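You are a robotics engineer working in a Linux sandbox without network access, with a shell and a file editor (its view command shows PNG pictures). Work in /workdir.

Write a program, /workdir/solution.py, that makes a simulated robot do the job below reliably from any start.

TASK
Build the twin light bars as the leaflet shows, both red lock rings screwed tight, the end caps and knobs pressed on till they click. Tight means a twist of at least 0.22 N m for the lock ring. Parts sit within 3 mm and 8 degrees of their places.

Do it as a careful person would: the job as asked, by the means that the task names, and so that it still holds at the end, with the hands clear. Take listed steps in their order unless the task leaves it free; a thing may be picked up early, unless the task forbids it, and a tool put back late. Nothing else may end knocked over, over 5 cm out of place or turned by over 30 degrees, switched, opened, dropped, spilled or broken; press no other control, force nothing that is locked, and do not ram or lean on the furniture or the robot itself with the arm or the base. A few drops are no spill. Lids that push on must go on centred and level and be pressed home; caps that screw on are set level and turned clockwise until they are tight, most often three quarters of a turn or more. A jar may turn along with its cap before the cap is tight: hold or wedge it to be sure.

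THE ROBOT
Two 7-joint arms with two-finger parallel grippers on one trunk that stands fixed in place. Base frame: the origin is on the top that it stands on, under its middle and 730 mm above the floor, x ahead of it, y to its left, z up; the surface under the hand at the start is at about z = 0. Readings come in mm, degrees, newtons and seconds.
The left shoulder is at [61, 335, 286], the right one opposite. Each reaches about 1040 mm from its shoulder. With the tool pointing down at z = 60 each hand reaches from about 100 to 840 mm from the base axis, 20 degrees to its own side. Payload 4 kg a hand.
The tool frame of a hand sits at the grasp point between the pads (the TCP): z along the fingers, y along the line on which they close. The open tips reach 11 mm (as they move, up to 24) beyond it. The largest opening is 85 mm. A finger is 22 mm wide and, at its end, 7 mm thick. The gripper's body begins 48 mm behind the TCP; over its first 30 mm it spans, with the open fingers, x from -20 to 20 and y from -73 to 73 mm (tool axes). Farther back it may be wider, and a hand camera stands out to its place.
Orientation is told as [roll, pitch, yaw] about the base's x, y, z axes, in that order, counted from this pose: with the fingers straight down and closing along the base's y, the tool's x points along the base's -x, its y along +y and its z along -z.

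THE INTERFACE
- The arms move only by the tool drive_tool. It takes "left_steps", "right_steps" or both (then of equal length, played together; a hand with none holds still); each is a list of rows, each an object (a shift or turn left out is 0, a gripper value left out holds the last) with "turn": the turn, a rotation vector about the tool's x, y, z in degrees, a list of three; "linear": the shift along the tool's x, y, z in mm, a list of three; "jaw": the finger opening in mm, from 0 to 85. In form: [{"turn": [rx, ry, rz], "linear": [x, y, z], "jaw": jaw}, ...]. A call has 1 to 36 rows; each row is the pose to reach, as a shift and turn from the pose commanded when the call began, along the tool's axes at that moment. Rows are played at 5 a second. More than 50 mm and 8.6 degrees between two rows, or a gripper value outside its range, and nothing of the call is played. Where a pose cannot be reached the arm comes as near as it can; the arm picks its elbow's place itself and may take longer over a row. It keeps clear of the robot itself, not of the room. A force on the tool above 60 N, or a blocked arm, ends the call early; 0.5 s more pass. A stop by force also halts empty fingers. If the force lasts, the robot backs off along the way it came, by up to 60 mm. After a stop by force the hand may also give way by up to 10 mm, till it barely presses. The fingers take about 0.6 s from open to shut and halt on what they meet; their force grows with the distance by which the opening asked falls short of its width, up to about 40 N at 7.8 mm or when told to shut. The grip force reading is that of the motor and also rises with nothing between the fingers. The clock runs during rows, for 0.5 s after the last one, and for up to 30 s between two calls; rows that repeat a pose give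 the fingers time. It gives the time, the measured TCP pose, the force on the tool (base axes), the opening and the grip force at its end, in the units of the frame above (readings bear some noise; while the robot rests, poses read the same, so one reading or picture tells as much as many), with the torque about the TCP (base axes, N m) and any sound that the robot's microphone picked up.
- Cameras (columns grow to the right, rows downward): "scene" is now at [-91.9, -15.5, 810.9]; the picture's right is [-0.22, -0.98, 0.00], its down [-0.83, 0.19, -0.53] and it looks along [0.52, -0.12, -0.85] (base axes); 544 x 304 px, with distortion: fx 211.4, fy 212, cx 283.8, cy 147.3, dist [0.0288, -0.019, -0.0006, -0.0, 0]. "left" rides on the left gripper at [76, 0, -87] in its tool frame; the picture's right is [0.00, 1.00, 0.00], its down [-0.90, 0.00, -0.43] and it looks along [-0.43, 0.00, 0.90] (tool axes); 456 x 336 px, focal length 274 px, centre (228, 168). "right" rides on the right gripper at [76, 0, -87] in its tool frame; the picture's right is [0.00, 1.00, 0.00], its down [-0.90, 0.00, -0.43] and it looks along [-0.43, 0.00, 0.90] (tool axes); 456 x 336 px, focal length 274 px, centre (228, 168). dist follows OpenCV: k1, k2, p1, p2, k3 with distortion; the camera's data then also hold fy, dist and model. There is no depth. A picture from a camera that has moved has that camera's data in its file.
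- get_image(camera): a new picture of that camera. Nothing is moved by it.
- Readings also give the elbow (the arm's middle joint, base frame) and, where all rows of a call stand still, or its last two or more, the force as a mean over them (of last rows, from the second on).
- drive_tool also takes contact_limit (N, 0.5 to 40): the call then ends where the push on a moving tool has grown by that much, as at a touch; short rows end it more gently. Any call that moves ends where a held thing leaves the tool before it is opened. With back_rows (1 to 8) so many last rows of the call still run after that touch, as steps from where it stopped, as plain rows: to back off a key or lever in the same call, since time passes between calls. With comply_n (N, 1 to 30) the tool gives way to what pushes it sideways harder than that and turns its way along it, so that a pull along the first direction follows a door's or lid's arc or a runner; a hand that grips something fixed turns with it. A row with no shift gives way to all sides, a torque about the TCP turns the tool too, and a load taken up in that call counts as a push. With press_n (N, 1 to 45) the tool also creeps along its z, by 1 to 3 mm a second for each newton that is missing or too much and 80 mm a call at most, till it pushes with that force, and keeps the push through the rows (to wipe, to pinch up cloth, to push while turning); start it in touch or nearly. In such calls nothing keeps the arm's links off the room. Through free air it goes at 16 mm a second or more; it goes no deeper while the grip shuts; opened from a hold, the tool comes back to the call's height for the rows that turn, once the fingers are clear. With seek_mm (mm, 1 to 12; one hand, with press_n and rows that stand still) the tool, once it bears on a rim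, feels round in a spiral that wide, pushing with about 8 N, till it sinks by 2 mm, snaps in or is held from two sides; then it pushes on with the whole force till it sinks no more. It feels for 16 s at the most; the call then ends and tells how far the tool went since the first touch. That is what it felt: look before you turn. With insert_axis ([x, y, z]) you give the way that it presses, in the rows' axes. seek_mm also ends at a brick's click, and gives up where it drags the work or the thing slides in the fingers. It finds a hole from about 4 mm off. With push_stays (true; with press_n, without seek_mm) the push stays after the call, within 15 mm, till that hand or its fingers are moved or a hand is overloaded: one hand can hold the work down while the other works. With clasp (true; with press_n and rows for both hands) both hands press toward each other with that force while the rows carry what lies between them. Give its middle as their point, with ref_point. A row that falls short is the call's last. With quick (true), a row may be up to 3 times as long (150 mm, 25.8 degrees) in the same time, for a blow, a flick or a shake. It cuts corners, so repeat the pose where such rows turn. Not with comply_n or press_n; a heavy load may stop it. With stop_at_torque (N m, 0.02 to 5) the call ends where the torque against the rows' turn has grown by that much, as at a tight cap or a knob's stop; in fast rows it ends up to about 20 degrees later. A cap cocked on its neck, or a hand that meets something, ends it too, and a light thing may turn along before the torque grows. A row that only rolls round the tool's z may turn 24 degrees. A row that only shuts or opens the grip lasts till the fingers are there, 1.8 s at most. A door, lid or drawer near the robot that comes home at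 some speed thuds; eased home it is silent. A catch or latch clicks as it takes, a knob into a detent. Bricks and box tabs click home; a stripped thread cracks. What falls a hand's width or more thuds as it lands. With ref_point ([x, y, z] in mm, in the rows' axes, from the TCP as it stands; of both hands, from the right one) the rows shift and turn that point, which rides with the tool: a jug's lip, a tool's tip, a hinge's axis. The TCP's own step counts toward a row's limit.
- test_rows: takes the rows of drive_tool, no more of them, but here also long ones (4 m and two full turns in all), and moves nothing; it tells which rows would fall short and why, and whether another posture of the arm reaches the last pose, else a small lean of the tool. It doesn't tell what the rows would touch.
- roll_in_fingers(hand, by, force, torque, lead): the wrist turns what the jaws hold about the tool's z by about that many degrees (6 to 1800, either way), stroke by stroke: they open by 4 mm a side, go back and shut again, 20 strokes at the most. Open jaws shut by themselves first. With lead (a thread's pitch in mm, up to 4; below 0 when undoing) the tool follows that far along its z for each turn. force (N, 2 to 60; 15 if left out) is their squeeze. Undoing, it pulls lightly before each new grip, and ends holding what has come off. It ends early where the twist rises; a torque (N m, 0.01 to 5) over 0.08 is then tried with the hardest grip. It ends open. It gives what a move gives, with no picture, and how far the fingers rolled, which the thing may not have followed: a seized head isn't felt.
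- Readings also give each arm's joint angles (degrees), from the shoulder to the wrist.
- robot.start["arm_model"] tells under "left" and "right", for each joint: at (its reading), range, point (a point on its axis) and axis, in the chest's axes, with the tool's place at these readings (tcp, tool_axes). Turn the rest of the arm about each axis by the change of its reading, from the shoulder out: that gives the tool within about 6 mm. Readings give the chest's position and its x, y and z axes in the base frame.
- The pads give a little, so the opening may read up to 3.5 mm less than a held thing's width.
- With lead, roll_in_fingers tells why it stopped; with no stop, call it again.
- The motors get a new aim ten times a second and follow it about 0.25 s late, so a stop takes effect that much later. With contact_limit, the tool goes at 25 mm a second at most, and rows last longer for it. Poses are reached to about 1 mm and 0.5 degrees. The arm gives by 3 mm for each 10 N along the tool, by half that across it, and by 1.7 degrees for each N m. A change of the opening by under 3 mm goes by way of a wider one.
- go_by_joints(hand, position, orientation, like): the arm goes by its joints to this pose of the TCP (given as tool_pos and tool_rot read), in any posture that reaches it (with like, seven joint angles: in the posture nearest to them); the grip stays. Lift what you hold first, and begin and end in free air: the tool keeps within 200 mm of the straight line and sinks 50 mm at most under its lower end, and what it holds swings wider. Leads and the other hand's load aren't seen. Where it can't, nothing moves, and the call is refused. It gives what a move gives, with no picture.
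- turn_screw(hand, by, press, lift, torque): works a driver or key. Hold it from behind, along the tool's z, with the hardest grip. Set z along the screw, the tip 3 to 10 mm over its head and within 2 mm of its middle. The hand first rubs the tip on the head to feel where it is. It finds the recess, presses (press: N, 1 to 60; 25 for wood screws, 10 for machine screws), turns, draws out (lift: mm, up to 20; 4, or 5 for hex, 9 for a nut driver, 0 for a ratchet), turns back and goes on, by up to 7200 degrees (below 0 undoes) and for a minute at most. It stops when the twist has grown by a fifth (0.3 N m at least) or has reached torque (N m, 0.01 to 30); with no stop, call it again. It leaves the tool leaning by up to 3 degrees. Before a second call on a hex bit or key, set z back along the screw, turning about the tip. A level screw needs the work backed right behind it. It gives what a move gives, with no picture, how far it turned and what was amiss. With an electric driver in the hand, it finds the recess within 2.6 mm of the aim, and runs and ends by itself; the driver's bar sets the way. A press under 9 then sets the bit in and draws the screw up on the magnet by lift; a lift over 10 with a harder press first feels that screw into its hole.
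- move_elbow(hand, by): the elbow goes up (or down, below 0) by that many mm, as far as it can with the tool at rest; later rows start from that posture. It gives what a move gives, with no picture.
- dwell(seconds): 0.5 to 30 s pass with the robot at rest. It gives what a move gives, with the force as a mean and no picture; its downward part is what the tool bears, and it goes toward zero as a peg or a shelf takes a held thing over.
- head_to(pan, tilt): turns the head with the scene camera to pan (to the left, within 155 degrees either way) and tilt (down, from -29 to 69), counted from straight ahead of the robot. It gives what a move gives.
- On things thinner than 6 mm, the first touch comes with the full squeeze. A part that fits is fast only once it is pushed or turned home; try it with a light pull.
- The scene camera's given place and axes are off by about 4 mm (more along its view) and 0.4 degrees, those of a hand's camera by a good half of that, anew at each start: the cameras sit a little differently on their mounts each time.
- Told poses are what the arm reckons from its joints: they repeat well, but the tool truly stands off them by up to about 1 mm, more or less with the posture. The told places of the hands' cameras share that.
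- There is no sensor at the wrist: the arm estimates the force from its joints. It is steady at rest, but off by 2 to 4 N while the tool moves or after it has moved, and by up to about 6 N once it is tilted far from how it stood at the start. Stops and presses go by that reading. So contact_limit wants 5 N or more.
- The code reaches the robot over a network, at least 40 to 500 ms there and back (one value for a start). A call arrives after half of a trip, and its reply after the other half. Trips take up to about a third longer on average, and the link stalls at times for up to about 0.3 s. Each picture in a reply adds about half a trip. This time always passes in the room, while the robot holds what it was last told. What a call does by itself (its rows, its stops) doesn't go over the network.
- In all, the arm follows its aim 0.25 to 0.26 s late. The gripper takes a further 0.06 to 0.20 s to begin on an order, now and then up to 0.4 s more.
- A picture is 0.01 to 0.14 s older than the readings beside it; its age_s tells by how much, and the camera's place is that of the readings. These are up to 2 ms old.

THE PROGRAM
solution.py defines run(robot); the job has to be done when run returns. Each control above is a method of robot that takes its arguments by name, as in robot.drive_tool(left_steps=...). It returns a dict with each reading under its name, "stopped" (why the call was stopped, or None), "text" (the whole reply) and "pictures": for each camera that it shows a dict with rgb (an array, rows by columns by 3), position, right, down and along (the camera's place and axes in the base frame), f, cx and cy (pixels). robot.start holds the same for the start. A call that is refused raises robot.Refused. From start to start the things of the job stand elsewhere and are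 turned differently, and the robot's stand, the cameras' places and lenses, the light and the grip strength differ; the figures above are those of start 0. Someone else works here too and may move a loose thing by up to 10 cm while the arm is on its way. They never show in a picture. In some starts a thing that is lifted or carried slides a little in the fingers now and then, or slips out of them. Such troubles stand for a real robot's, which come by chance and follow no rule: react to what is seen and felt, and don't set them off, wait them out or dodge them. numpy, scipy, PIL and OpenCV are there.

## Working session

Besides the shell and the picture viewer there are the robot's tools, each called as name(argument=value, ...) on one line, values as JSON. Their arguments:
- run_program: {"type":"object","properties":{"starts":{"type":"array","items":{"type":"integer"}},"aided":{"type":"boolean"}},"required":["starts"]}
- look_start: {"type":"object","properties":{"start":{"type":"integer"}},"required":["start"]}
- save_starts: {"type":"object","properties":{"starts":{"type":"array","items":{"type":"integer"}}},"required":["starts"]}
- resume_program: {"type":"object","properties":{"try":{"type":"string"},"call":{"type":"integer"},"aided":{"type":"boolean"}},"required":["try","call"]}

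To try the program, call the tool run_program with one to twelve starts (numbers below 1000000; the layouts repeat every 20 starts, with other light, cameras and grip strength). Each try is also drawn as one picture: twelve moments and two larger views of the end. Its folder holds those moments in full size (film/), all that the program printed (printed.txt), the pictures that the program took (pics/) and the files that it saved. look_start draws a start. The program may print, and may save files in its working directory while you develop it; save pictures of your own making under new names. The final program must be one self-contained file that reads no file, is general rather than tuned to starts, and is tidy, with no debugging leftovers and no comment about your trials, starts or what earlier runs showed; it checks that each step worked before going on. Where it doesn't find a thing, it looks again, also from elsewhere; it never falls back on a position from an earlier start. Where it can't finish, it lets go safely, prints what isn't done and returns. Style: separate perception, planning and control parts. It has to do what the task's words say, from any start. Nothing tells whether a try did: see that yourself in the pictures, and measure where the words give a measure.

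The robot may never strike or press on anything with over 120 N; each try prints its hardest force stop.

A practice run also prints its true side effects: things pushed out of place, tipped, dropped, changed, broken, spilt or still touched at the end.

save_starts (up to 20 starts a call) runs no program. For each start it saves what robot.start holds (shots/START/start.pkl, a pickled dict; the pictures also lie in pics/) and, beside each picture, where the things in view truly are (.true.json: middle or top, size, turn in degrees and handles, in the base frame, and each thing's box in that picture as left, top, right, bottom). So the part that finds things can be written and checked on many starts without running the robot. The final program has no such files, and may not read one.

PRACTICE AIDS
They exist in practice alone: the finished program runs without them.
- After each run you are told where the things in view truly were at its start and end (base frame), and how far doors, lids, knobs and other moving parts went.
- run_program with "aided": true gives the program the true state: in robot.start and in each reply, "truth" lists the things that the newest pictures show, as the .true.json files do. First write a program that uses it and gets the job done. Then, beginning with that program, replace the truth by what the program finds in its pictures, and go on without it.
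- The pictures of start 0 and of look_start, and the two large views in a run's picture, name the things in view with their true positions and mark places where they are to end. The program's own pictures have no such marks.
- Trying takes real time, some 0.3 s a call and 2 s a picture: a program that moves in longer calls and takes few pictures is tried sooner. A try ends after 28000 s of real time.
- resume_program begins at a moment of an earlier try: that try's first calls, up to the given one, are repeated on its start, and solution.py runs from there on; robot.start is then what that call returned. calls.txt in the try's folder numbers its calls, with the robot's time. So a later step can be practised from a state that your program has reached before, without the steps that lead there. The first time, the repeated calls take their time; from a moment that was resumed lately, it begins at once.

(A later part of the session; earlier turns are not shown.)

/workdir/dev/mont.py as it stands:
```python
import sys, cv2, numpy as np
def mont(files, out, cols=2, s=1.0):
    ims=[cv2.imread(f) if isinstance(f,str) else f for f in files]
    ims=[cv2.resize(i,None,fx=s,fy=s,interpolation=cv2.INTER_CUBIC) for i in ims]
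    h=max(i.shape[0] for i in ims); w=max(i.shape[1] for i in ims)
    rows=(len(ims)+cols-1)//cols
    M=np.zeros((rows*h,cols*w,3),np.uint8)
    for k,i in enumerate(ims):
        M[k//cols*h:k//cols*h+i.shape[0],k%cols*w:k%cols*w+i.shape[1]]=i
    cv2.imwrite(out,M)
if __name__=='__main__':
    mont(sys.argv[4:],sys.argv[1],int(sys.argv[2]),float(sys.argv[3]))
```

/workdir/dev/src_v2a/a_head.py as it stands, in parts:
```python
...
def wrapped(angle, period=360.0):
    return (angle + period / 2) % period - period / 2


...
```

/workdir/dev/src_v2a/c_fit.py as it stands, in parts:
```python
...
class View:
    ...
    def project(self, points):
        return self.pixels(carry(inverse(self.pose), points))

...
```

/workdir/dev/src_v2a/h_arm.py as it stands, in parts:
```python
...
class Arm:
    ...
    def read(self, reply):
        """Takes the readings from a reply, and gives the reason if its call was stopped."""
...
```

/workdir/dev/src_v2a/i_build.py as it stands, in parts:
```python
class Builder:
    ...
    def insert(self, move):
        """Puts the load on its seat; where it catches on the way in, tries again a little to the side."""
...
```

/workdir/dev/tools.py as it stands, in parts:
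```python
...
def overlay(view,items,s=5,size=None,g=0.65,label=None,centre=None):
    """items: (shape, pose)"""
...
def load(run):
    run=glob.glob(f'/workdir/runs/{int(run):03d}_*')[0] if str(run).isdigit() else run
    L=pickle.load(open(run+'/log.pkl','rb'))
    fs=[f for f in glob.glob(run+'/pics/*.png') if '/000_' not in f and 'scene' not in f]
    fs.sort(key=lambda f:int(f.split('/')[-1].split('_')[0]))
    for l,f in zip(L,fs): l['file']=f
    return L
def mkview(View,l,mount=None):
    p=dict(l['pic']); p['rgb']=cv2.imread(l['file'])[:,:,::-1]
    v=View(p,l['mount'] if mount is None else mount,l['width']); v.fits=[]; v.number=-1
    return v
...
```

run_program(starts=[208,209,210,211,212,213,214,215])

```text
start 208: the program ran to its end; ended at 1035 s after 490 calls; force stops 0; side effects: none; picture: runs/026_start208/film.png
truly, at the start (base frame, mm): light bar plinth middle [345.0, -10.0, 24.0], turned -90.0 degrees; foot adapter middle [382.0, 173.0, 13.0], turned 109.0 degrees; light stick middle [59.0, 190.0, 54.0], turned 173.0 degrees; diffuser tube middle [178.0, 299.0, 39.0], turned 97.0 degrees; light stick middle [248.0, 175.0, 54.0], turned -166.0 degrees; diffuser tube middle [463.0, -26.0, 39.0], turned 47.0 degrees; foot adapter middle [258.0, -27.0, 13.0], turned 39.0 degrees; light stick middle [108.0, -153.0, 54.0], turned 13.0 degrees; diffuser tube middle [352.0, -247.0, 39.0], turned 111.0 degrees; light stick middle [299.0, -298.0, 54.0], turned -90.0 degrees; diffuser tube middle [437.0, -92.0, 39.0], turned 38.0 degrees; battery pack middle [209.0, 56.0, 15.0], turned 135.0 degrees; lock ring middle [449.0, 124.0, 8.0], turned -7.0 degrees; end cap middle [253.0, -98.0, 10.0], turned -162.0 degrees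; blue knob middle [199.0, -25.0, 8.0], turned -9.0 degrees; lock ring middle [412.0, -193.0, 8.0], turned -77.0 degrees
truly, at the end (base frame, mm): light bar plinth middle [345.0, -10.0, 24.0], turned -90.0 degrees; diffuser tube middle [345.0, -105.0, 205.0], turned -162.0 degrees; light stick middle [345.0, 85.0, 108.0], turned -179.0 degrees; diffuser tube middle [345.0, 84.0, 109.0], turned 46.0 degrees; light stick middle [344.0, -105.0, 108.0], turned 0.0 degrees; diffuser tube middle [346.0, 86.0, 205.0], turned 163.0 degrees; light stick middle [344.0, -105.0, 204.0], turned -91.0 degrees; diffuser tube middle [344.0, -105.0, 109.0], turned 49.0 degrees; battery pack middle [362.0, -10.0, 27.0], turned 90.0 degrees; lock ring middle [345.0, 85.0, 39.0], turned -36.0 degrees; end cap middle [345.0, 85.0, 256.0], turned -53.0 degrees; blue knob middle [320.0, 18.0, 37.0], turned 22.0 degrees; lock ring middle [345.0, -105.0, 39.0], turned -73.0 degrees; end cap middle [344.0, -105.0, 256.0], turned -37.0 degrees; white knob middle [320.0, -38.0, 37.0], turned 8.0 degrees; side grip middle [490.0, 500.0, 45.0], turned -90.0 degrees
Setback: the light stick has slid in the fingers.
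The twin light bars are built.

start 209: the program ran to its end; ended at 1025 s after 437 calls; force stops 0; side effects: none; picture: runs/026_start209/film.png
truly, at the start (base frame, mm): light bar plinth middle [295.0, 40.0, 24.0], turned -90.0 degrees; foot adapter middle [237.0, 210.0, 13.0], turned 37.0 degrees; light stick middle [423.0, 91.0, 54.0], turned -27.0 degrees; diffuser tube middle [160.0, 20.0, 39.0], turned 154.0 degrees; light stick middle [201.0, 157.0, 54.0], turned -57.0 degrees; diffuser tube middle [225.0, 334.0, 39.0], turned 58.0 degrees; foot adapter middle [131.0, -121.0, 13.0], turned -174.0 degrees; light stick middle [416.0, 10.0, 54.0], turned -17.0 degrees; diffuser tube middle [378.0, -231.0, 39.0], turned 40.0 degrees; light stick middle [372.0, 61.0, 54.0], turned 178.0 degrees; diffuser tube middle [432.0, -291.0, 39.0], turned -32.0 degrees; battery pack middle [292.0, -177.0, 15.0], turned 46.0 degrees; lock ring middle [295.0, 248.0, 8.0], turned -91.0 degrees; end cap middle [409.0, 157.0, 10.0], turned -79.0 degrees; blue knob middle [183.0, 73.0, 8.0], turned 81.0 degrees; lock ring middle [179.0, -295.0, 8.0], turned 7.0 degrees
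truly, at the end (base frame, mm): light bar plinth middle [295.0, 40.0, 24.0], turned -90.0 degrees; light stick middle [294.0, -56.0, 204.0], turned -90.0 degrees; diffuser tube middle [294.0, 136.0, 109.0], turned 144.0 degrees; light stick middle [295.0, 136.0, 108.0], turned 0.0 degrees; diffuser tube middle [295.0, -56.0, 205.0], turned -71.0 degrees; light stick middle [294.0, -55.0, 108.0], turned -90.0 degrees; diffuser tube middle [294.0, -56.0, 109.0], turned 70.0 degrees; diffuser tube middle [295.0, 134.0, 205.0], turned 17.0 degrees; battery pack middle [312.0, 40.0, 27.0], turned -89.0 degrees; lock ring middle [294.0, 135.0, 39.0], turned -118.0 degrees; end cap middle [294.0, -56.0, 256.0], turned -109.0 degrees; blue knob middle [270.0, 68.0, 37.0], turned 21.0 degrees; lock ring middle [295.0, -55.0, 39.0], turned -35.0 degrees; end cap middle [295.0, 135.0, 256.0], turned -131.0 degrees; white knob middle [270.0, 12.0, 37.0], turned 116.0 degrees; side grip middle [440.0, 488.0, 45.0], turned -90.0 degrees
The twin light bars are built.

start 210: the program ran to its end; ended at 1054 s after 478 calls; force stops 0; side effects: none; picture: runs/026_start210/film.png
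truly, at the start (base frame, mm): light bar plinth middle [348.0, 51.0, 24.0], turned -92.0 degrees; foot adapter middle [254.0, 133.0, 13.0], turned -114.0 degrees; light stick middle [379.0, 298.0, 54.0], turned 100.0 degrees; diffuser tube middle [448.0, 261.0, 39.0], turned 22.0 degrees; light stick middle [461.0, 201.0, 54.0], turned -6.0 degrees; diffuser tube middle [476.0, 62.0, 39.0], turned -27.0 degrees; foot adapter middle [455.0, -101.0, 13.0], turned 72.0 degrees; light stick middle [138.0, 63.0, 54.0], turned -51.0 degrees; diffuser tube middle [335.0, -264.0, 39.0], turned -3.0 degrees; light stick middle [477.0, -18.0, 54.0], turned -177.0 degrees; diffuser tube middle [248.0, -9.0, 39.0], turned 2.0 degrees; battery pack middle [209.0, -187.0, 15.0], turned 124.0 degrees; lock ring middle [251.0, 343.0, 8.0], turned 166.0 degrees; end cap middle [168.0, 155.0, 10.0], turned 72.0 degrees; blue knob middle [191.0, 18.0, 8.0], turned -160.0 degrees; lock ring middle [395.0, -258.0, 8.0], turned 70.0 degrees
truly, at the end (base frame, mm): light bar plinth middle [348.0, 51.0, 24.0], turned -92.0 degrees; light stick middle [351.0, 145.0, 204.0], turned 89.0 degrees; diffuser tube middle [350.0, 145.0, 109.0], turned 1.0 degrees; light stick middle [350.0, 145.0, 108.0], turned -1.0 degrees; diffuser tube middle [351.0, 146.0, 205.0], turned -28.0 degrees; light stick middle [345.0, -44.0, 204.0], turned -2.0 degrees; diffuser tube middle [345.0, -44.0, 205.0], turned 35.0 degrees; light stick middle [345.0, -45.0, 108.0], turned -90.0 degrees; diffuser tube middle [344.0, -44.0, 109.0], turned -9.0 degrees; battery pack middle [365.0, 50.0, 27.0], turned -92.0 degrees; lock ring middle [345.0, -44.0, 39.0], turned 99.0 degrees; end cap middle [345.0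, -44.0, 256.0], turned 40.0 degrees; blue knob middle [324.0, 79.0, 37.0], turned 178.0 degrees; lock ring middle [351.0, 145.0, 39.0], turned 105.0 degrees; end cap middle [351.0, 145.0, 256.0], turned 156.0 degrees; white knob middle [322.0, 23.0, 37.0], turned 84.0 degrees
Setback: the white knob is not where it was.
The twin light bars are built.

start 211: the program ran to its end; ended at 1226 s after 514 calls; force stops 0; side effects: none; picture: runs/026_start211/film.png
truly, at the start (base frame, mm): light bar plinth middle [345.0, 60.0, 24.0], turned -90.0 degrees; foot adapter middle [197.0, 102.0, 13.0], turned -71.0 degrees; light stick middle [432.0, 104.0, 54.0], turned 57.0 degrees; diffuser tube middle [210.0, 362.0, 39.0], turned 85.0 degrees; light stick middle [125.0, 191.0, 54.0], turned 107.0 degrees; diffuser tube middle [329.0, 283.0, 39.0], turned -30.0 degrees; foot adapter middle [400.0, -161.0, 13.0], turned 168.0 degrees; light stick middle [265.0, -260.0, 54.0], turned 72.0 degrees; diffuser tube middle [463.0, -121.0, 39.0], turned 111.0 degrees; light stick middle [386.0, -258.0, 54.0], turned 37.0 degrees; diffuser tube middle [155.0, -174.0, 39.0], turned -94.0 degrees; battery pack middle [441.0, 294.0, 15.0], turned -21.0 degrees; lock ring middle [468.0, 186.0, 8.0], turned 83.0 degrees; end cap middle [466.0, -41.0, 10.0], turned 134.0 degrees; blue knob middle [483.0, 85.0, 8.0], turned -49.0 degrees; lock ring middle [232.0, -94.0, 8.0], turned 75.0 degrees
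truly, at the end (base frame, mm): light bar plinth middle [345.0, 61.0, 24.0], turned -90.0 degrees; light stick middle [344.0, 156.0, 108.0], turned 91.0 degrees; diffuser tube middle [345.0, -34.0, 205.0], turned 115.0 degrees; light stick middle [345.0, 156.0, 204.0], turned -180.0 degrees; diffuser tube middle [345.0, 156.0, 205.0], turned -50.0 degrees; light stick middle [345.0, -35.0, 204.0], turned 90.0 degrees; diffuser tube middle [345.0, 155.0, 109.0], turned 141.0 degrees; light stick middle [345.0, -34.0, 108.0], turned 90.0 degrees; diffuser tube middle [345.0, -35.0, 109.0], turned -61.0 degrees; battery pack middle [362.0, 60.0, 27.0], turned 90.0 degrees; lock ring middle [344.0, 156.0, 39.0], turned -3.0 degrees; end cap middle [345.0, 156.0, 256.0], turned 144.0 degrees; blue knob middle [319.0, 88.0, 37.0], turned 121.0 degrees; lock ring middle [345.0, -34.0, 39.0], turned 80.0 degrees; end cap middle [345.0, -35.0, 256.0], turned -69.0 degrees; white knob middle [320.0, 32.0, 37.0], turned 56.0 degrees
Setback: the diffuser tube has slid in the fingers.
The twin light bars are built.

start 212: the program ran to its end; ended at 1496 s after 617 calls; force stops 0; side effects: none; picture: runs/026_start212/film.png
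truly, at the start (base frame, mm): light bar plinth middle [342.0, 21.0, 24.0], turned -91.0 degrees; foot adapter middle [148.0, -197.0, 13.0], turned 123.0 degrees; light stick middle [475.0, -24.0, 54.0], turned 33.0 degrees; diffuser tube middle [186.0, 359.0, 39.0], turned -116.0 degrees; light stick middle [251.0, -23.0, 54.0], turned -123.0 degrees; diffuser tube middle [217.0, 76.0, 39.0], turned -72.0 degrees; foot adapter middle [427.0, 101.0, 13.0], turned 80.0 degrees; light stick middle [104.0, -127.0, 54.0], turned 168.0 degrees; diffuser tube middle [168.0, -267.0, 39.0], turned -115.0 degrees; light stick middle [445.0, -88.0, 54.0], turned -131.0 degrees; diffuser tube middle [256.0, -223.0, 39.0], turned -151.0 degrees; battery pack middle [107.0, 152.0, 15.0], turned 76.0 degrees; lock ring middle [458.0, 232.0, 8.0], turned 73.0 degrees; end cap middle [443.0, 46.0, 10.0], turned -131.0 degrees; blue knob middle [184.0, 184.0, 8.0], turned -152.0 degrees; lock ring middle [266.0, -374.0, 8.0], turned 174.0 degrees
truly, at the end (base frame, mm): light bar plinth middle [342.0, 21.0, 24.0], turned -91.0 degrees; light stick middle [343.0, 115.0, 204.0], turned 89.0 degrees; diffuser tube middle [340.0, -74.0, 205.0], turned -96.0 degrees; light stick middle [343.0, 115.0, 108.0], turned -91.0 degrees; diffuser tube middle [343.0, 114.0, 109.0], turned -83.0 degrees; light stick middle [340.0, -74.0, 204.0], turned 179.0 degrees; diffuser tube middle [343.0, 114.0, 205.0], turned 154.0 degrees; light stick middle [340.0, -75.0, 108.0], turned 179.0 degrees; diffuser tube middle [340.0, -74.0, 109.0], turned -132.0 degrees; battery pack middle [359.0, 21.0, 27.0], turned -91.0 degrees; lock ring middle [344.0, 116.0, 39.0], turned 15.0 degrees; end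 cap middle [343.0, 115.0, 256.0], turned -142.0 degrees; blue knob middle [317.0, 49.0, 37.0], turned 129.0 degrees; lock ring middle [340.0, -74.0, 39.0], turned -153.0 degrees; end cap middle [340.0, -74.0, 256.0], turned 94.0 degrees; white knob middle [316.0, -7.0, 37.0], turned -166.0 degrees
Setback: the battery pack is not where it was.
Setback: the battery pack slipped out of the fingers.
Setback: the light stick slipped out of the fingers.
The twin light bars are built.

start 213: the program ran to its end; ended at 995 s after 430 calls; force stops 0; side effects: none; picture: runs/026_start213/film.png
truly, at the start (base frame, mm): light bar plinth middle [424.0, -29.0, 24.0], turned -91.0 degrees; foot adapter middle [276.0, -93.0, 13.0], turned -21.0 degrees; light stick middle [209.0, 193.0, 54.0], turned -32.0 degrees; diffuser tube middle [439.0, 193.0, 39.0], turned -138.0 degrees; light stick middle [352.0, 254.0, 54.0], turned -74.0 degrees; diffuser tube middle [483.0, 254.0, 39.0], turned -171.0 degrees; foot adapter middle [260.0, -296.0, 13.0], turned 30.0 degrees; light stick middle [510.0, -282.0, 54.0], turned -118.0 degrees; diffuser tube middle [368.0, -245.0, 39.0], turned -31.0 degrees; light stick middle [285.0, -171.0, 54.0], turned 171.0 degrees; diffuser tube middle [344.0, -83.0, 39.0], turned -100.0 degrees; battery pack middle [282.0, 108.0, 15.0], turned 151.0 degrees; lock ring middle [172.0, 320.0, 8.0], turned -113.0 degrees; end cap middle [248.0, 267.0, 10.0], turned -38.0 degrees; blue knob middle [214.0, 107.0, 8.0], turned 67.0 degrees; lock ring middle [424.0, -358.0, 8.0], turned -69.0 degrees
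truly, at the end (base frame, mm): light bar plinth middle [424.0, -29.0, 24.0], turned -91.0 degrees; light stick middle [426.0, 66.0, 204.0], turned -2.0 degrees; diffuser tube middle [426.0, 66.0, 109.0], turned -150.0 degrees; light stick middle [426.0, 66.0, 108.0], turned -90.0 degrees; diffuser tube middle [426.0, 66.0, 205.0], turned 167.0 degrees; light stick middle [421.0, -124.0, 108.0], turned -91.0 degrees; diffuser tube middle [422.0, -125.0, 205.0], turned -20.0 degrees; light stick middle [421.0, -124.0, 204.0], turned 179.0 degrees; diffuser tube middle [421.0, -124.0, 109.0], turned -103.0 degrees; battery pack middle [441.0, -29.0, 27.0], turned 89.0 degrees; lock ring middle [422.0, -124.0, 39.0], turned -62.0 degrees; end cap middle [421.0, -124.0, 256.0], turned -78.0 degrees; blue knob middle [399.0, 0.0, 37.0], turned -4.0 degrees; lock ring middle [426.0, 66.0, 39.0], turned -36.0 degrees; end cap middle [426.0, 66.0, 256.0], turned -119.0 degrees; white knob middle [398.0, -56.0, 37.0], turned -114.0 degrees
The twin light bars are built.

start 214: the program ran to its end; ended at 954 s after 436 calls; force stops 0; side effects: none; picture: runs/026_start214/film.png
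truly, at the start (base frame, mm): light bar plinth middle [349.0, 38.0, 24.0], turned 66.0 degrees; light stick middle [285.0, 277.0, 54.0], turned -47.0 degrees; diffuser tube middle [421.0, 223.0, 39.0], turned 91.0 degrees; light stick middle [31.0, 188.0, 54.0], turned 128.0 degrees; diffuser tube middle [192.0, 160.0, 39.0], turned 2.0 degrees; foot adapter middle [140.0, -58.0, 13.0], turned -76.0 degrees; light stick middle [116.0, 63.0, 54.0], turned -122.0 degrees; diffuser tube middle [156.0, -245.0, 39.0], turned 0.0 degrees; light stick middle [404.0, -159.0, 54.0], turned 14.0 degrees; diffuser tube middle [173.0, -325.0, 39.0], turned -41.0 degrees; battery pack middle [193.0, -122.0, 15.0], turned 178.0 degrees; lock ring middle [218.0, 228.0, 8.0], turned 0.0 degrees; end cap middle [117.0, 207.0, 10.0], turned -173.0 degrees; blue knob middle [199.0, 33.0, 8.0], turned -21.0 degrees; lock ring middle [302.0, -224.0, 8.0], turned 159.0 degrees; end cap middle [308.0, -159.0, 10.0], turned -46.0 degrees
truly, at the end (base frame, mm): light bar plinth middle [349.0, 38.0, 24.0], turned 66.0 degrees; light stick middle [389.0, 125.0, 204.0], turned -24.0 degrees; diffuser tube middle [388.0, 124.0, 109.0], turned 64.0 degrees; light stick middle [310.0, -48.0, 204.0], turned -25.0 degrees; diffuser tube middle [310.0, -48.0, 109.0], turned -23.0 degrees; light stick middle [388.0, 125.0, 108.0], turned -114.0 degrees; diffuser tube middle [310.0, -48.0, 205.0], turned -55.0 degrees; light stick middle [310.0, -48.0, 108.0], turned 66.0 degrees; diffuser tube middle [388.0, 124.0, 205.0], turned -35.0 degrees; battery pack middle [333.0, 45.0, 27.0], turned 66.0 degrees; lock ring middle [388.0, 125.0, 39.0], turned -30.0 degrees; end cap middle [389.0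, 125.0, 256.0], turned -107.0 degrees; blue knob middle [360.0, 2.0, 37.0], turned 5.0 degrees; lock ring middle [310.0, -49.0, 39.0], turned 157.0 degrees; end cap middle [310.0, -48.0, 256.0], turned -70.0 degrees; white knob middle [383.0, 53.0, 37.0], turned -2.0 degrees
The twin light bars are built.

start 215: the program ran to its end; ended at 1225 s after 594 calls; force stops 0; side effects: none; picture: runs/026_start215/film.png
truly, at the start (base frame, mm): light bar plinth middle [340.0, 27.0, 24.0], turned -84.0 degrees; foot adapter middle [202.0, -90.0, 13.0], turned -62.0 degrees; light stick middle [194.0, 313.0, 54.0], turned -121.0 degrees; diffuser tube middle [177.0, 121.0, 39.0], turned 0.0 degrees; light stick middle [168.0, 231.0, 54.0], turned -41.0 degrees; diffuser tube middle [448.0, -91.0, 39.0], turned -117.0 degrees; foot adapter middle [175.0, -161.0, 13.0], turned -97.0 degrees; light stick middle [404.0, -155.0, 54.0], turned -10.0 degrees; diffuser tube middle [151.0, -211.0, 39.0], turned 166.0 degrees; light stick middle [262.0, -187.0, 54.0], turned -35.0 degrees; diffuser tube middle [170.0, -369.0, 39.0], turned -152.0 degrees; battery pack middle [340.0, -197.0, 15.0], turned -94.0 degrees; lock ring middle [435.0, 246.0, 8.0], turned -99.0 degrees; end cap middle [466.0, 102.0, 10.0], turned -118.0 degrees; blue knob middle [451.0, -18.0, 8.0], turned -21.0 degrees; lock ring middle [481.0, -178.0, 8.0], turned 92.0 degrees
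truly, at the end (base frame, mm): light bar plinth middle [340.0, 26.0, 24.0], turned -84.0 degrees; light stick middle [351.0, -68.0, 204.0], turned -174.0 degrees; diffuser tube middle [330.0, 120.0, 109.0], turned -23.0 degrees; light stick middle [330.0, 120.0, 108.0], turned 6.0 degrees; diffuser tube middle [351.0, -67.0, 109.0], turned -89.0 degrees; light stick middle [351.0, -68.0, 108.0], turned 7.0 degrees; diffuser tube middle [331.0, 119.0, 205.0], turned -158.0 degrees; light stick middle [331.0, 120.0, 204.0], turned 6.0 degrees; diffuser tube middle [351.0, -69.0, 205.0], turned -116.0 degrees; battery pack middle [357.0, 28.0, 27.0], turned 96.0 degrees; lock ring middle [330.0, 121.0, 39.0], turned -137.0 degrees; end cap middle [331.0, 120.0, 256.0], turned -112.0 degrees; blue knob middle [313.0, 51.0, 37.0], turned 15.0 degrees; lock ring middle [350.0, -68.0, 39.0], turned 76.0 degrees; end cap middle [351.0, -68.0, 256.0], turned -24.0 degrees; white knob middle [318.0, -4.0, 37.0], turned -180.0 degrees
Setback: the battery pack slipped out of the fingers.
Setback: stopped in row 4 (right hand): the force on the tool changed by as much as was asked; the commanded pose now lies on the row's line, as far along as the tool got.
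Setback: the light stick slipped out of the fingers.
The twin light bars are built.
```

View /workdir/runs/026_start215/film.png

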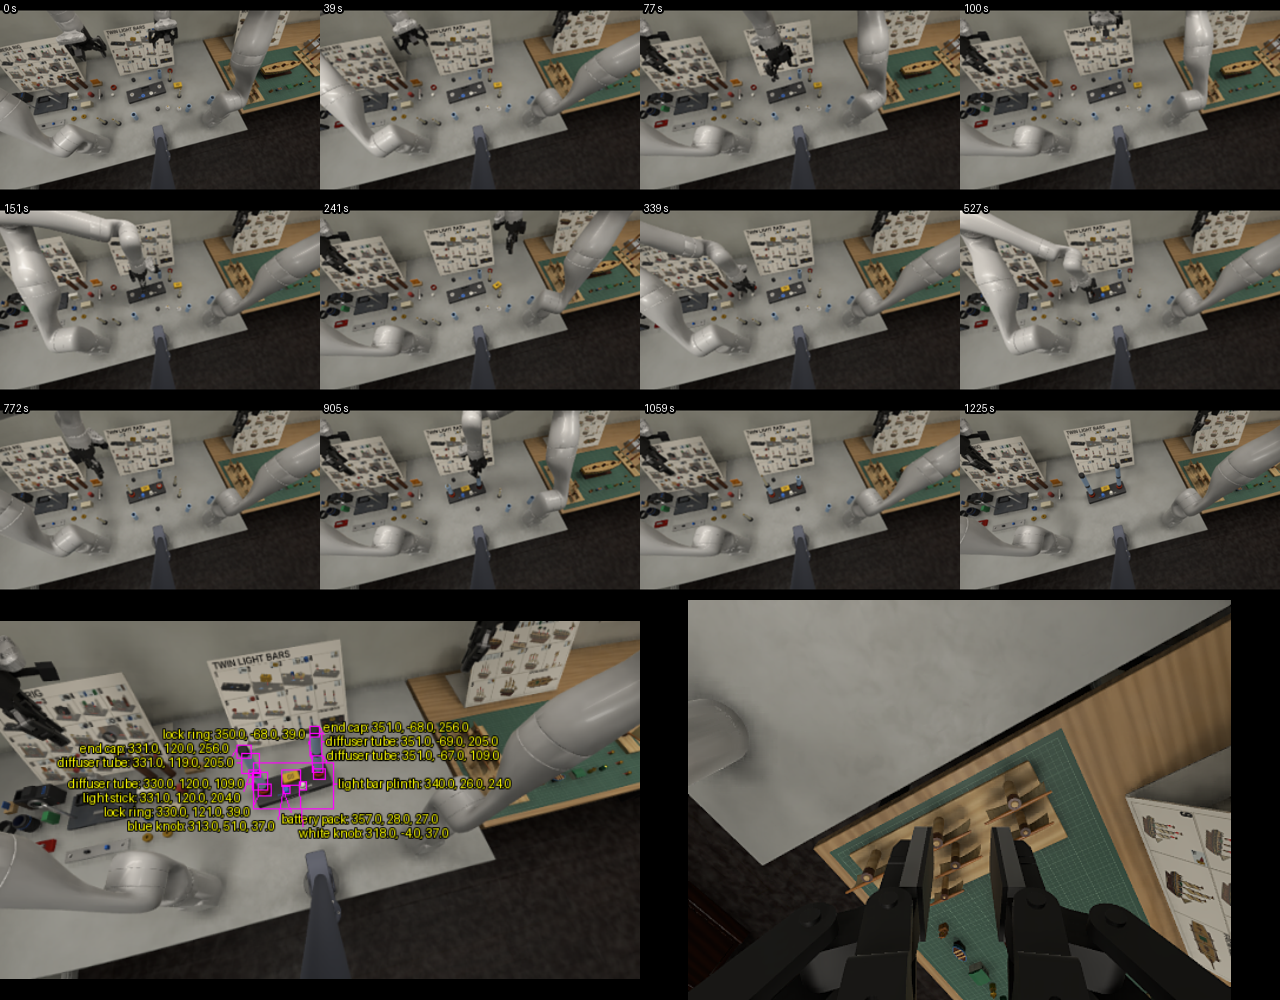

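```bash
cd /workdir; ls runs/026_start215 runs/026_start215/film; ls runs/026_start215/pics | grep png | wc -l; cat dev/pv.py; grep -n "" runs/026_start215/calls.txt | sed -n 100,135p | cut -c1-220
```

```text
runs/026_start215:
calls.txt
film
film.png
pics
printed.txt
solution.py

runs/026_start215/film:
00_0s.png
01_39s.png
02_77s.png
03_100s.png
04_151s.png
05_241s.png
06_339s.png
07_527s.png
08_772s.png
09_905s.png
10_1059s.png
11_1225s.png
208
"""pv.py RUN [-c size] idx... : pictures with their fits"""
from tools import *
for f in ['a_head','b_kit','c_fit']: exec(open(f'/workdir/dev/src/{f}.py').read())
K={k.name:k for k in (PLINTH,BATTERY,WHITE_KNOB,BLUE_KNOB,ADAPTER,RING,STICK,TUBE,CAP)}
a=sys.argv[1:]; L=load(glob.glob('/workdir/runs/'+a.pop(0))[0]); size=None
if a[0]=='-c': size=(int(a[1]),)*2; a=a[2:]
ims=[]
for i in a:
    l=L[int(i)]; v=mkview(View,l); items=[(K[n].shape,p) for n,p in l['fits']]
    c=v.project(carry(items[0][1],items[0][0].corners.mean(0))) if items else (228,200)
    ims.append(overlay(v,items,max(1,400//size[0]) if size else 1,size,label=f"{i} {l['tag']}",centre=c))
mont(ims,'/tmp/a.png',min(4 if size else 3,len(ims)))
100:100 142.6 s go_by_joints
101:101 147.6 s drive_tool
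102:102 147.8 s get_image
103:103 151.2 s drive_tool
104:104 151.3 s get_image
105:105 154.8 s drive_tool
106:106 154.9 s get_image
107:107 158.0 s drive_tool
108:108 158.1 s get_image
109:109 179.5 s drive_tool
110:110 182.2 s go_by_joints
111:111 187.0 s drive_tool
112:112 187.1 s get_image
113:113 187.3 s get_image
114:114 187.6 s test_rows
115:115 192.6 s drive_tool
116:116 192.7 s get_image
117:117 193.8 s drive_tool
118:118 196.6 s drive_tool
119:119 196.7 s get_image
120:120 198.5 s drive_tool
121:121 201.1 s drive_tool
122:122 202.3 s drive_tool
123:123 204.9 s drive_tool
124:124 209.6 s drive_tool
125:125 213.2 s go_by_joints
126:126 215.8 s drive_tool
127:127 215.9 s get_image
128:128 218.8 s drive_tool
129:129 218.9 s get_image
130:130 222.0 s drive_tool
131:131 222.1 s get_image
132:132 224.8 s drive_tool
133:133 224.9 s get_image
134:134 227.3 s drive_tool
135:135 227.4 s get_image
```

```bash
cd /workdir; ls runs/026_start208/pics | tail -5; cat runs/026_start208/pics/$(ls runs/026_start208/pics | grep json | grep -v true | tail -1); echo
cat > /tmp/lab.py <<'E'
import glob, json, sys, numpy as np, cv2
P={208:(345,-10,-90),209:(295,40,-90),210:(348,51,-92),211:(345,61,-90),212:(342,21,-91),213:(424,-29,-91),214:(349,38,66),215:(340,26,-84)}
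rows=[]
for s,(x,y,a) in P.items():
    a=np.radians(a); R=np.array([[np.cos(a),-np.sin(a),0],[np.sin(a),np.cos(a),0],[0,0,1]]); o=np.array([x,y,0.])
    fs=sorted(glob.glob(f'/workdir/runs/026_start{s}/pics/*.png'))
    fs=fs[-95:]
    row=[]
    for sg in (-1,1):
        u,w=np.meshgrid(np.linspace(-32,32,160)*-sg,np.linspace(47,24,58))
        pts=np.dstack([u,np.full_like(u,17+sg*18),w])@R.T+o; n=R@[0,sg,0]
        c=[]
        for f in fs:
            j=json.load(open(f[:-4]+'.json'))
            j=j.get('camera',j)
            if isinstance(j,str): j=json.load(open(f[:-4]+'.json'))
            p=np.array(j['position']); A=np.array([j['right'],j['down'],j['along']])
            q=(pts-p)@A.T; px=q[...,:2]/q[...,2:]*j['f']+[j['cx'],j['cy']]
            d=p-pts.mean((0,1)); D=np.linalg.norm(d)
            if q[...,2].min()>0 and px.min()>0 and px[...,0].max()<456 and px[...,1].max()<200: c.append((d@n/D/D,f,px))
        c.sort(key=lambda t:-t[0])
        for k in range(4):
            im=cv2.remap(cv2.imread(c[k][1]),c[k][2].astype(np.float32),None,cv2.INTER_CUBIC) if k<len(c) and c[k][0]>0 else np.zeros((58,160,3),np.uint8)
            cv2.putText(im,f'{s} {"knob" if sg<0 else "back"}',(2,10),0,0.35,(0,0,255),1); row.append(im)
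    rows.append(np.hstack(row))
cv2.imwrite('/tmp/a.png',np.vstack(rows))
E
python3 /tmp/lab.py
```

```text
529_left.png
532_left.json
532_left.png
538_left.json
538_left.png
{"position": [384.3, -170.7, 409.7], "right": [-0.8673, -0.4978, 0.0011], "down": [-0.4481, 0.7818, 0.4335], "along": [-0.2166, 0.3755, -0.9011], "f": 274.0, "cx": 228.0, "cy": 168.0, "age_s": 0.023}
```

View /tmp/a.png

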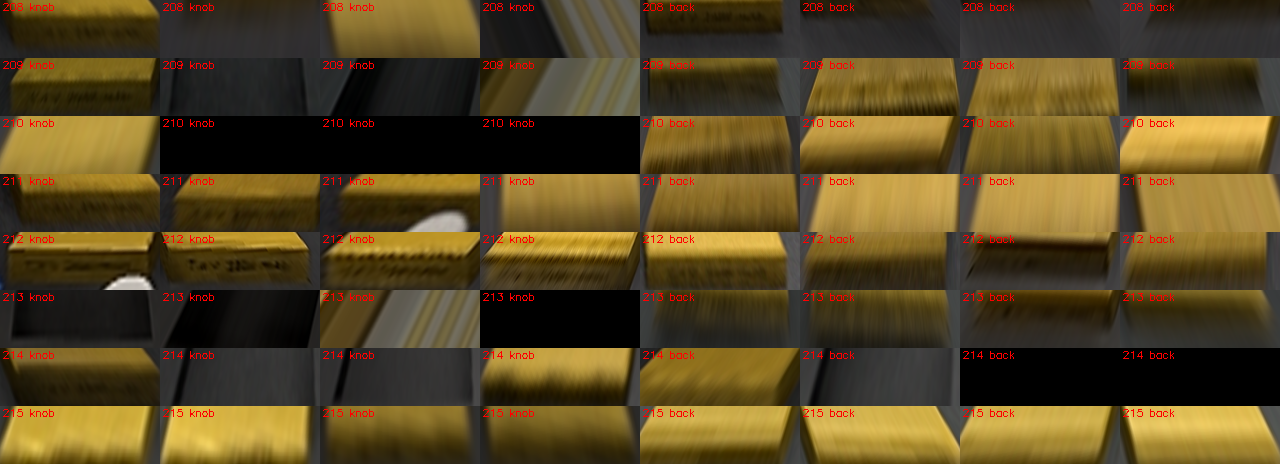

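```bash
cd /workdir; cat dev/tools.py | head -70; ls runs | tail -30; ls runs/025_start106 runs/025_start106/pics | head -20; cat runs/025_start106/notes.txt | cut -c1-170 | sed -n 1,60p
```

```text
import sys,pickle,glob; sys.path.insert(0,'/workdir/dev')
from mont import mont
import numpy as np, cv2
np.set_printoptions(precision=2,suppress=True,linewidth=170)
def overlay(view,items,s=5,size=None,g=0.65,label=None,centre=None):
    """items: (shape, pose)"""
    P=[view.outline(sh,np.linalg.inv(view.pose)@po)[1] for sh,po in items]
    A=np.vstack(P) if P else np.zeros((0,2))
    im=view.rgb
    if size is None: x0=y0=0; h,w=im.shape[:2]
    else:
        w,h=size; c=((A.min(0)+A.max(0))/2 if centre is None else np.array(centre)); c=np.clip(c,0,im.shape[1::-1]); x0,y0=int(c[0]-w/2),int(c[1]-h/2)
    im=np.pad(im,((400,400),(400,400),(0,0)))[400+y0:400+y0+h,400+x0:400+x0+w,::-1]
    im=cv2.resize((255*(im/255.)**g).astype('u1'),None,fx=s,fy=s,interpolation=cv2.INTER_CUBIC)
    for p in A:
        q=(p-[x0,y0]+.5)*s-.5
        if np.abs(q).max()<1e4: cv2.circle(im,(int(round(q[0])),int(round(q[1]))),1 if s>2 else 0,(0,255,0),-1)
    if label: cv2.putText(im,label,(3,14),0,0.5,(0,255,255),1)
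    return im
def load(run):
    run=glob.glob(f'/workdir/runs/{int(run):03d}_*')[0] if str(run).isdigit() else run
    L=pickle.load(open(run+'/log.pkl','rb'))
    fs=[f for f in glob.glob(run+'/pics/*.png') if '/000_' not in f and 'scene' not in f]
    fs.sort(key=lambda f:int(f.split('/')[-1].split('_')[0]))
    for l,f in zip(L,fs): l['file']=f
    return L
def mkview(View,l,mount=None):
    p=dict(l['pic']); p['rgb']=cv2.imread(l['file'])[:,:,::-1]
    v=View(p,l['mount'] if mount is None else mount,l['width']); v.fits=[]; v.number=-1
    return v
NAMES={'battery pack':'battery','white knob':'white knob','blue knob':'blue knob','foot adapter':'adapter','lock ring':'ring','light stick':'stick','diffuser tube':'tube','end cap':'cap','light bar plinth':'plinth'}
def truths(L):
    T=[]
    for l in L:
        for t in l['truth'] or []:
            if not any(u['name']==t['name'] and np.linalg.norm(np.subtract(u['centre'],t['centre']))<5 for u in T): T.append(t)
    return T
022_start12
022_start13
022_start14
022_start15
022_start3
022_start5
023_start10
023_start11
023_start14
023_start16
023_start18
023_start19
023_start8
024_start8
025_start100
025_start101
025_start102
025_start103
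025_start104
025_start105
025_start106
025_start107
026_start208
026_start209
026_start210
026_start211
026_start212
026_start213
026_start214
026_start215
runs/025_start106:
calls.txt
film
film.png
log.pkl
notes.txt
pics
printed.txt
solution.py

runs/025_start106/pics:
000_left.json
000_left.png
000_right.json
000_right.png
000_scene.json
000_scene.png
008_left.json
008_left.png
010_left.json
    41 plinth found 0.42
    45 mount [-0.9 -0.3  1.1 -0.2 -0.1 -0.1  0.  -1.1 -0.1] 0.84
    49 mount [ 0.8  0.4 -1.5  0.1 -0.1 -0.1  1.   0.4  0.3] 0.8
    49 found light stick [391.   36.3   0. ] 0.63
    49 found light stick [215.2 277.6   0. ] 0.59
    49 found light stick [242.6 176.2   0. ] 0.58
    49 found light stick [ 134.2 -113.     0. ] 0.55
    49 found diffuser tube [ 251.2 -361.7    0. ] 0.81
    49 found diffuser tube [ 384.  -166.5    0. ] 0.74
    49 found diffuser tube [147.6  46.5   0. ] 0.72
    49 found diffuser tube [434.8 263.6   0. ] 0.67
    49 found battery pack [  41.9 -211.9    0. ] 0.85
    49 found lock ring [112.6 190.8   0. ] 0.75
    49 found lock ring [ 153.  -174.8    0. ] 0.75
    49 found foot adapter [ 440.7 -250.2    0. ] 0.59
    49 found foot adapter [368.1 -71.8   0. ] 0.59
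    49 found end cap [ 384.2 -305.5    0. ] 0.94
    49 found end cap [418.3 128.2   0. ] 0.85
    49 spare end cap [312.7 564.6   0. ] 0.31
    49 spare end cap [367.3 475.    0. ] 0.27
    49 found blue knob [447.5  23.6   0. ] 0.89
    49 spare blue knob [285.2 509.    0. ] 0.43
    49 found white knob [426.4 -71.9   0. ] 0.72
    49 spare white knob [495.7 613.3   0. ] 0.34
    49 spare white knob [ 495.5 -223.1    0. ] 0.31
    49 spare white knob [486.4 181.2   0. ] 0.27
    49 STEP battery pack 169.4
    50 locate battery pack [  43.4 -213.5    0. ] [ 1.5 -1.6] 0 0.89 0.88
    51 label 0.2
    51 plan battery pack aside left 39.2 36 [  43.  -209.8   29. ] [-14.9  -1.6   0. ] -84 [340.8 178.1  29. ] [ 7.5 13.  -0. ] 150 ends at lean 0
    52 locate battery pack [  43.4 -213.8    0. ] [ 0.  -0.3] 0 0.84 0.95
    53 locate battery pack [  43.6 -213.7    0. ] [0.2 0.1] 0 0.92 0.97
    53 grip [-0.4  0.5  0.2] 35.9 [ 55.6  68.  -69.1 101.8  86.3  60.9 107.8]
    54 held [ 0.6 -0. ] 0.83
    54 inspect battery pack [337.5 180.   15. ] left 4
    58 marks 88.0 -0.0
    58 identify battery pack [337.2 179.4  15.4] lean 0 0.86 0.98 overlap 0 0.85
    59 locate battery pack [344.2 164.7   0. ] [  7.1 -14.7] 44 0.32 0.05
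    59 SETBACK the battery pack is not where it was
    73 review plinth [-0.4  0.5] 0.48
    74 plinth [-0.2  0.5] -78.89 0.86
    74 seated battery pack [ 0.   0.  11.9] 0.0 0.21
    74 suspects battery pack [355 125   8] [380  55 132] [353 123  15] [337 179  11] [262 -36  39]
    74 inspect battery pack [355. 125.   8.] left 4
    78 marks 89.1 -0.0
    78 identify battery pack [353.7 123.2  15.3] lean 0 0.85 0.98 overlap 0 0.84
    79 locate battery pack [353.8 123.4   0. ] [0.  0.2] 0 0.95 0.81
    80 label 0.2
    80 plan battery pack to seat left 1.8 36 [353.8 123.4  41. ] [ 0. -0.  0.] 152 [279.1 -32.2  53.3] [ 0. -0.  0.] 101 ends at lean 0
    81 locate battery pack [353.7 123.    0. ] [-0.1 -0.4] 1 0.85 0.97
    82 locate battery pack [353.6 122.9   0. ] [-0.1 -0.1] 0 0.83 0.94
    82 grip [ 0.2 -0.1 -0.1] 35.9 [  0.1  46.2 -51.5 121.3  57.8  42.  -61.8]
    83 held [ 0.2 -0.1] 0.82
    83 plinth [ 0.9 -0.9] -78.64 0.86
    84 held [ 0.1 -0.2] 0.85
    84 over [ 0.3 -0.1]
    84 push -0.1 []
    85 seated battery pack [-0.4 -0.1 -0.1] 0.95 0.78
    85 STEP white knob 371.4
    85 plan white knob to seat right 2.3 19.6 [426.4 -71.9  27. ] [ 0. -0.  0.] -140 [244.3 -68.8  56. ] [ 0. -0.  0.] -149 ends at lean 0
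```

```bash
cd /workdir; grep -h " label " runs/02[0-5]*/notes.txt | awk '{print $3}' | sort -n | tr '\n' ' '; echo
cd dev; cat > /tmp/lab2.py <<'E'
import sys; sys.path.insert(0,'/workdir/dev')
from tools import *
for f in ['a_head','b_kit','c_fit']: exec(open(f'/workdir/dev/src/{f}.py').read())
ims=[]
for run,idx in (('025_start106',(55,56,57,58,75,76,77,78)),('025_start102',(66,67,68,69))):
    L=load('/workdir/runs/'+run)
    for i in idx:
        l=L[i]; v=mkview(View,l)
        t=[t for t in l['truth'] or [] if t['name']=='battery pack']
        if not t: print('none',i); continue
        c=v.project(np.array(t[0]['centre'])[None])[0]
        d=v.pose[:3,3]-t[0]['centre']
        k=[k for k in t[0] if 'turn' in k or 'yaw' in k][0]
        az=wrapped(np.degrees(np.arctan2(d[1],d[0]))-t[0][k])
        ims.append(overlay(v,[],3,(110,110),g=0.8,label=f'{i} az {az:.0f}',centre=c))
mont(ims,'/tmp/a.png',4)
E
python3 /tmp/lab2.py
```

```text
0.11 0.13 0.13 0.13 0.15 0.15 0.15 0.15 0.16 0.17 0.17 0.18 0.19 0.19 0.19 0.19 0.19 0.19 0.2 0.2 0.2 0.2 0.2 0.21 0.21 0.21 0.22 0.22 0.22 0.22 0.23 0.23 0.24 0.24 0.24 0.25 0.26 0.27 0.29 0.31 0.35 
```

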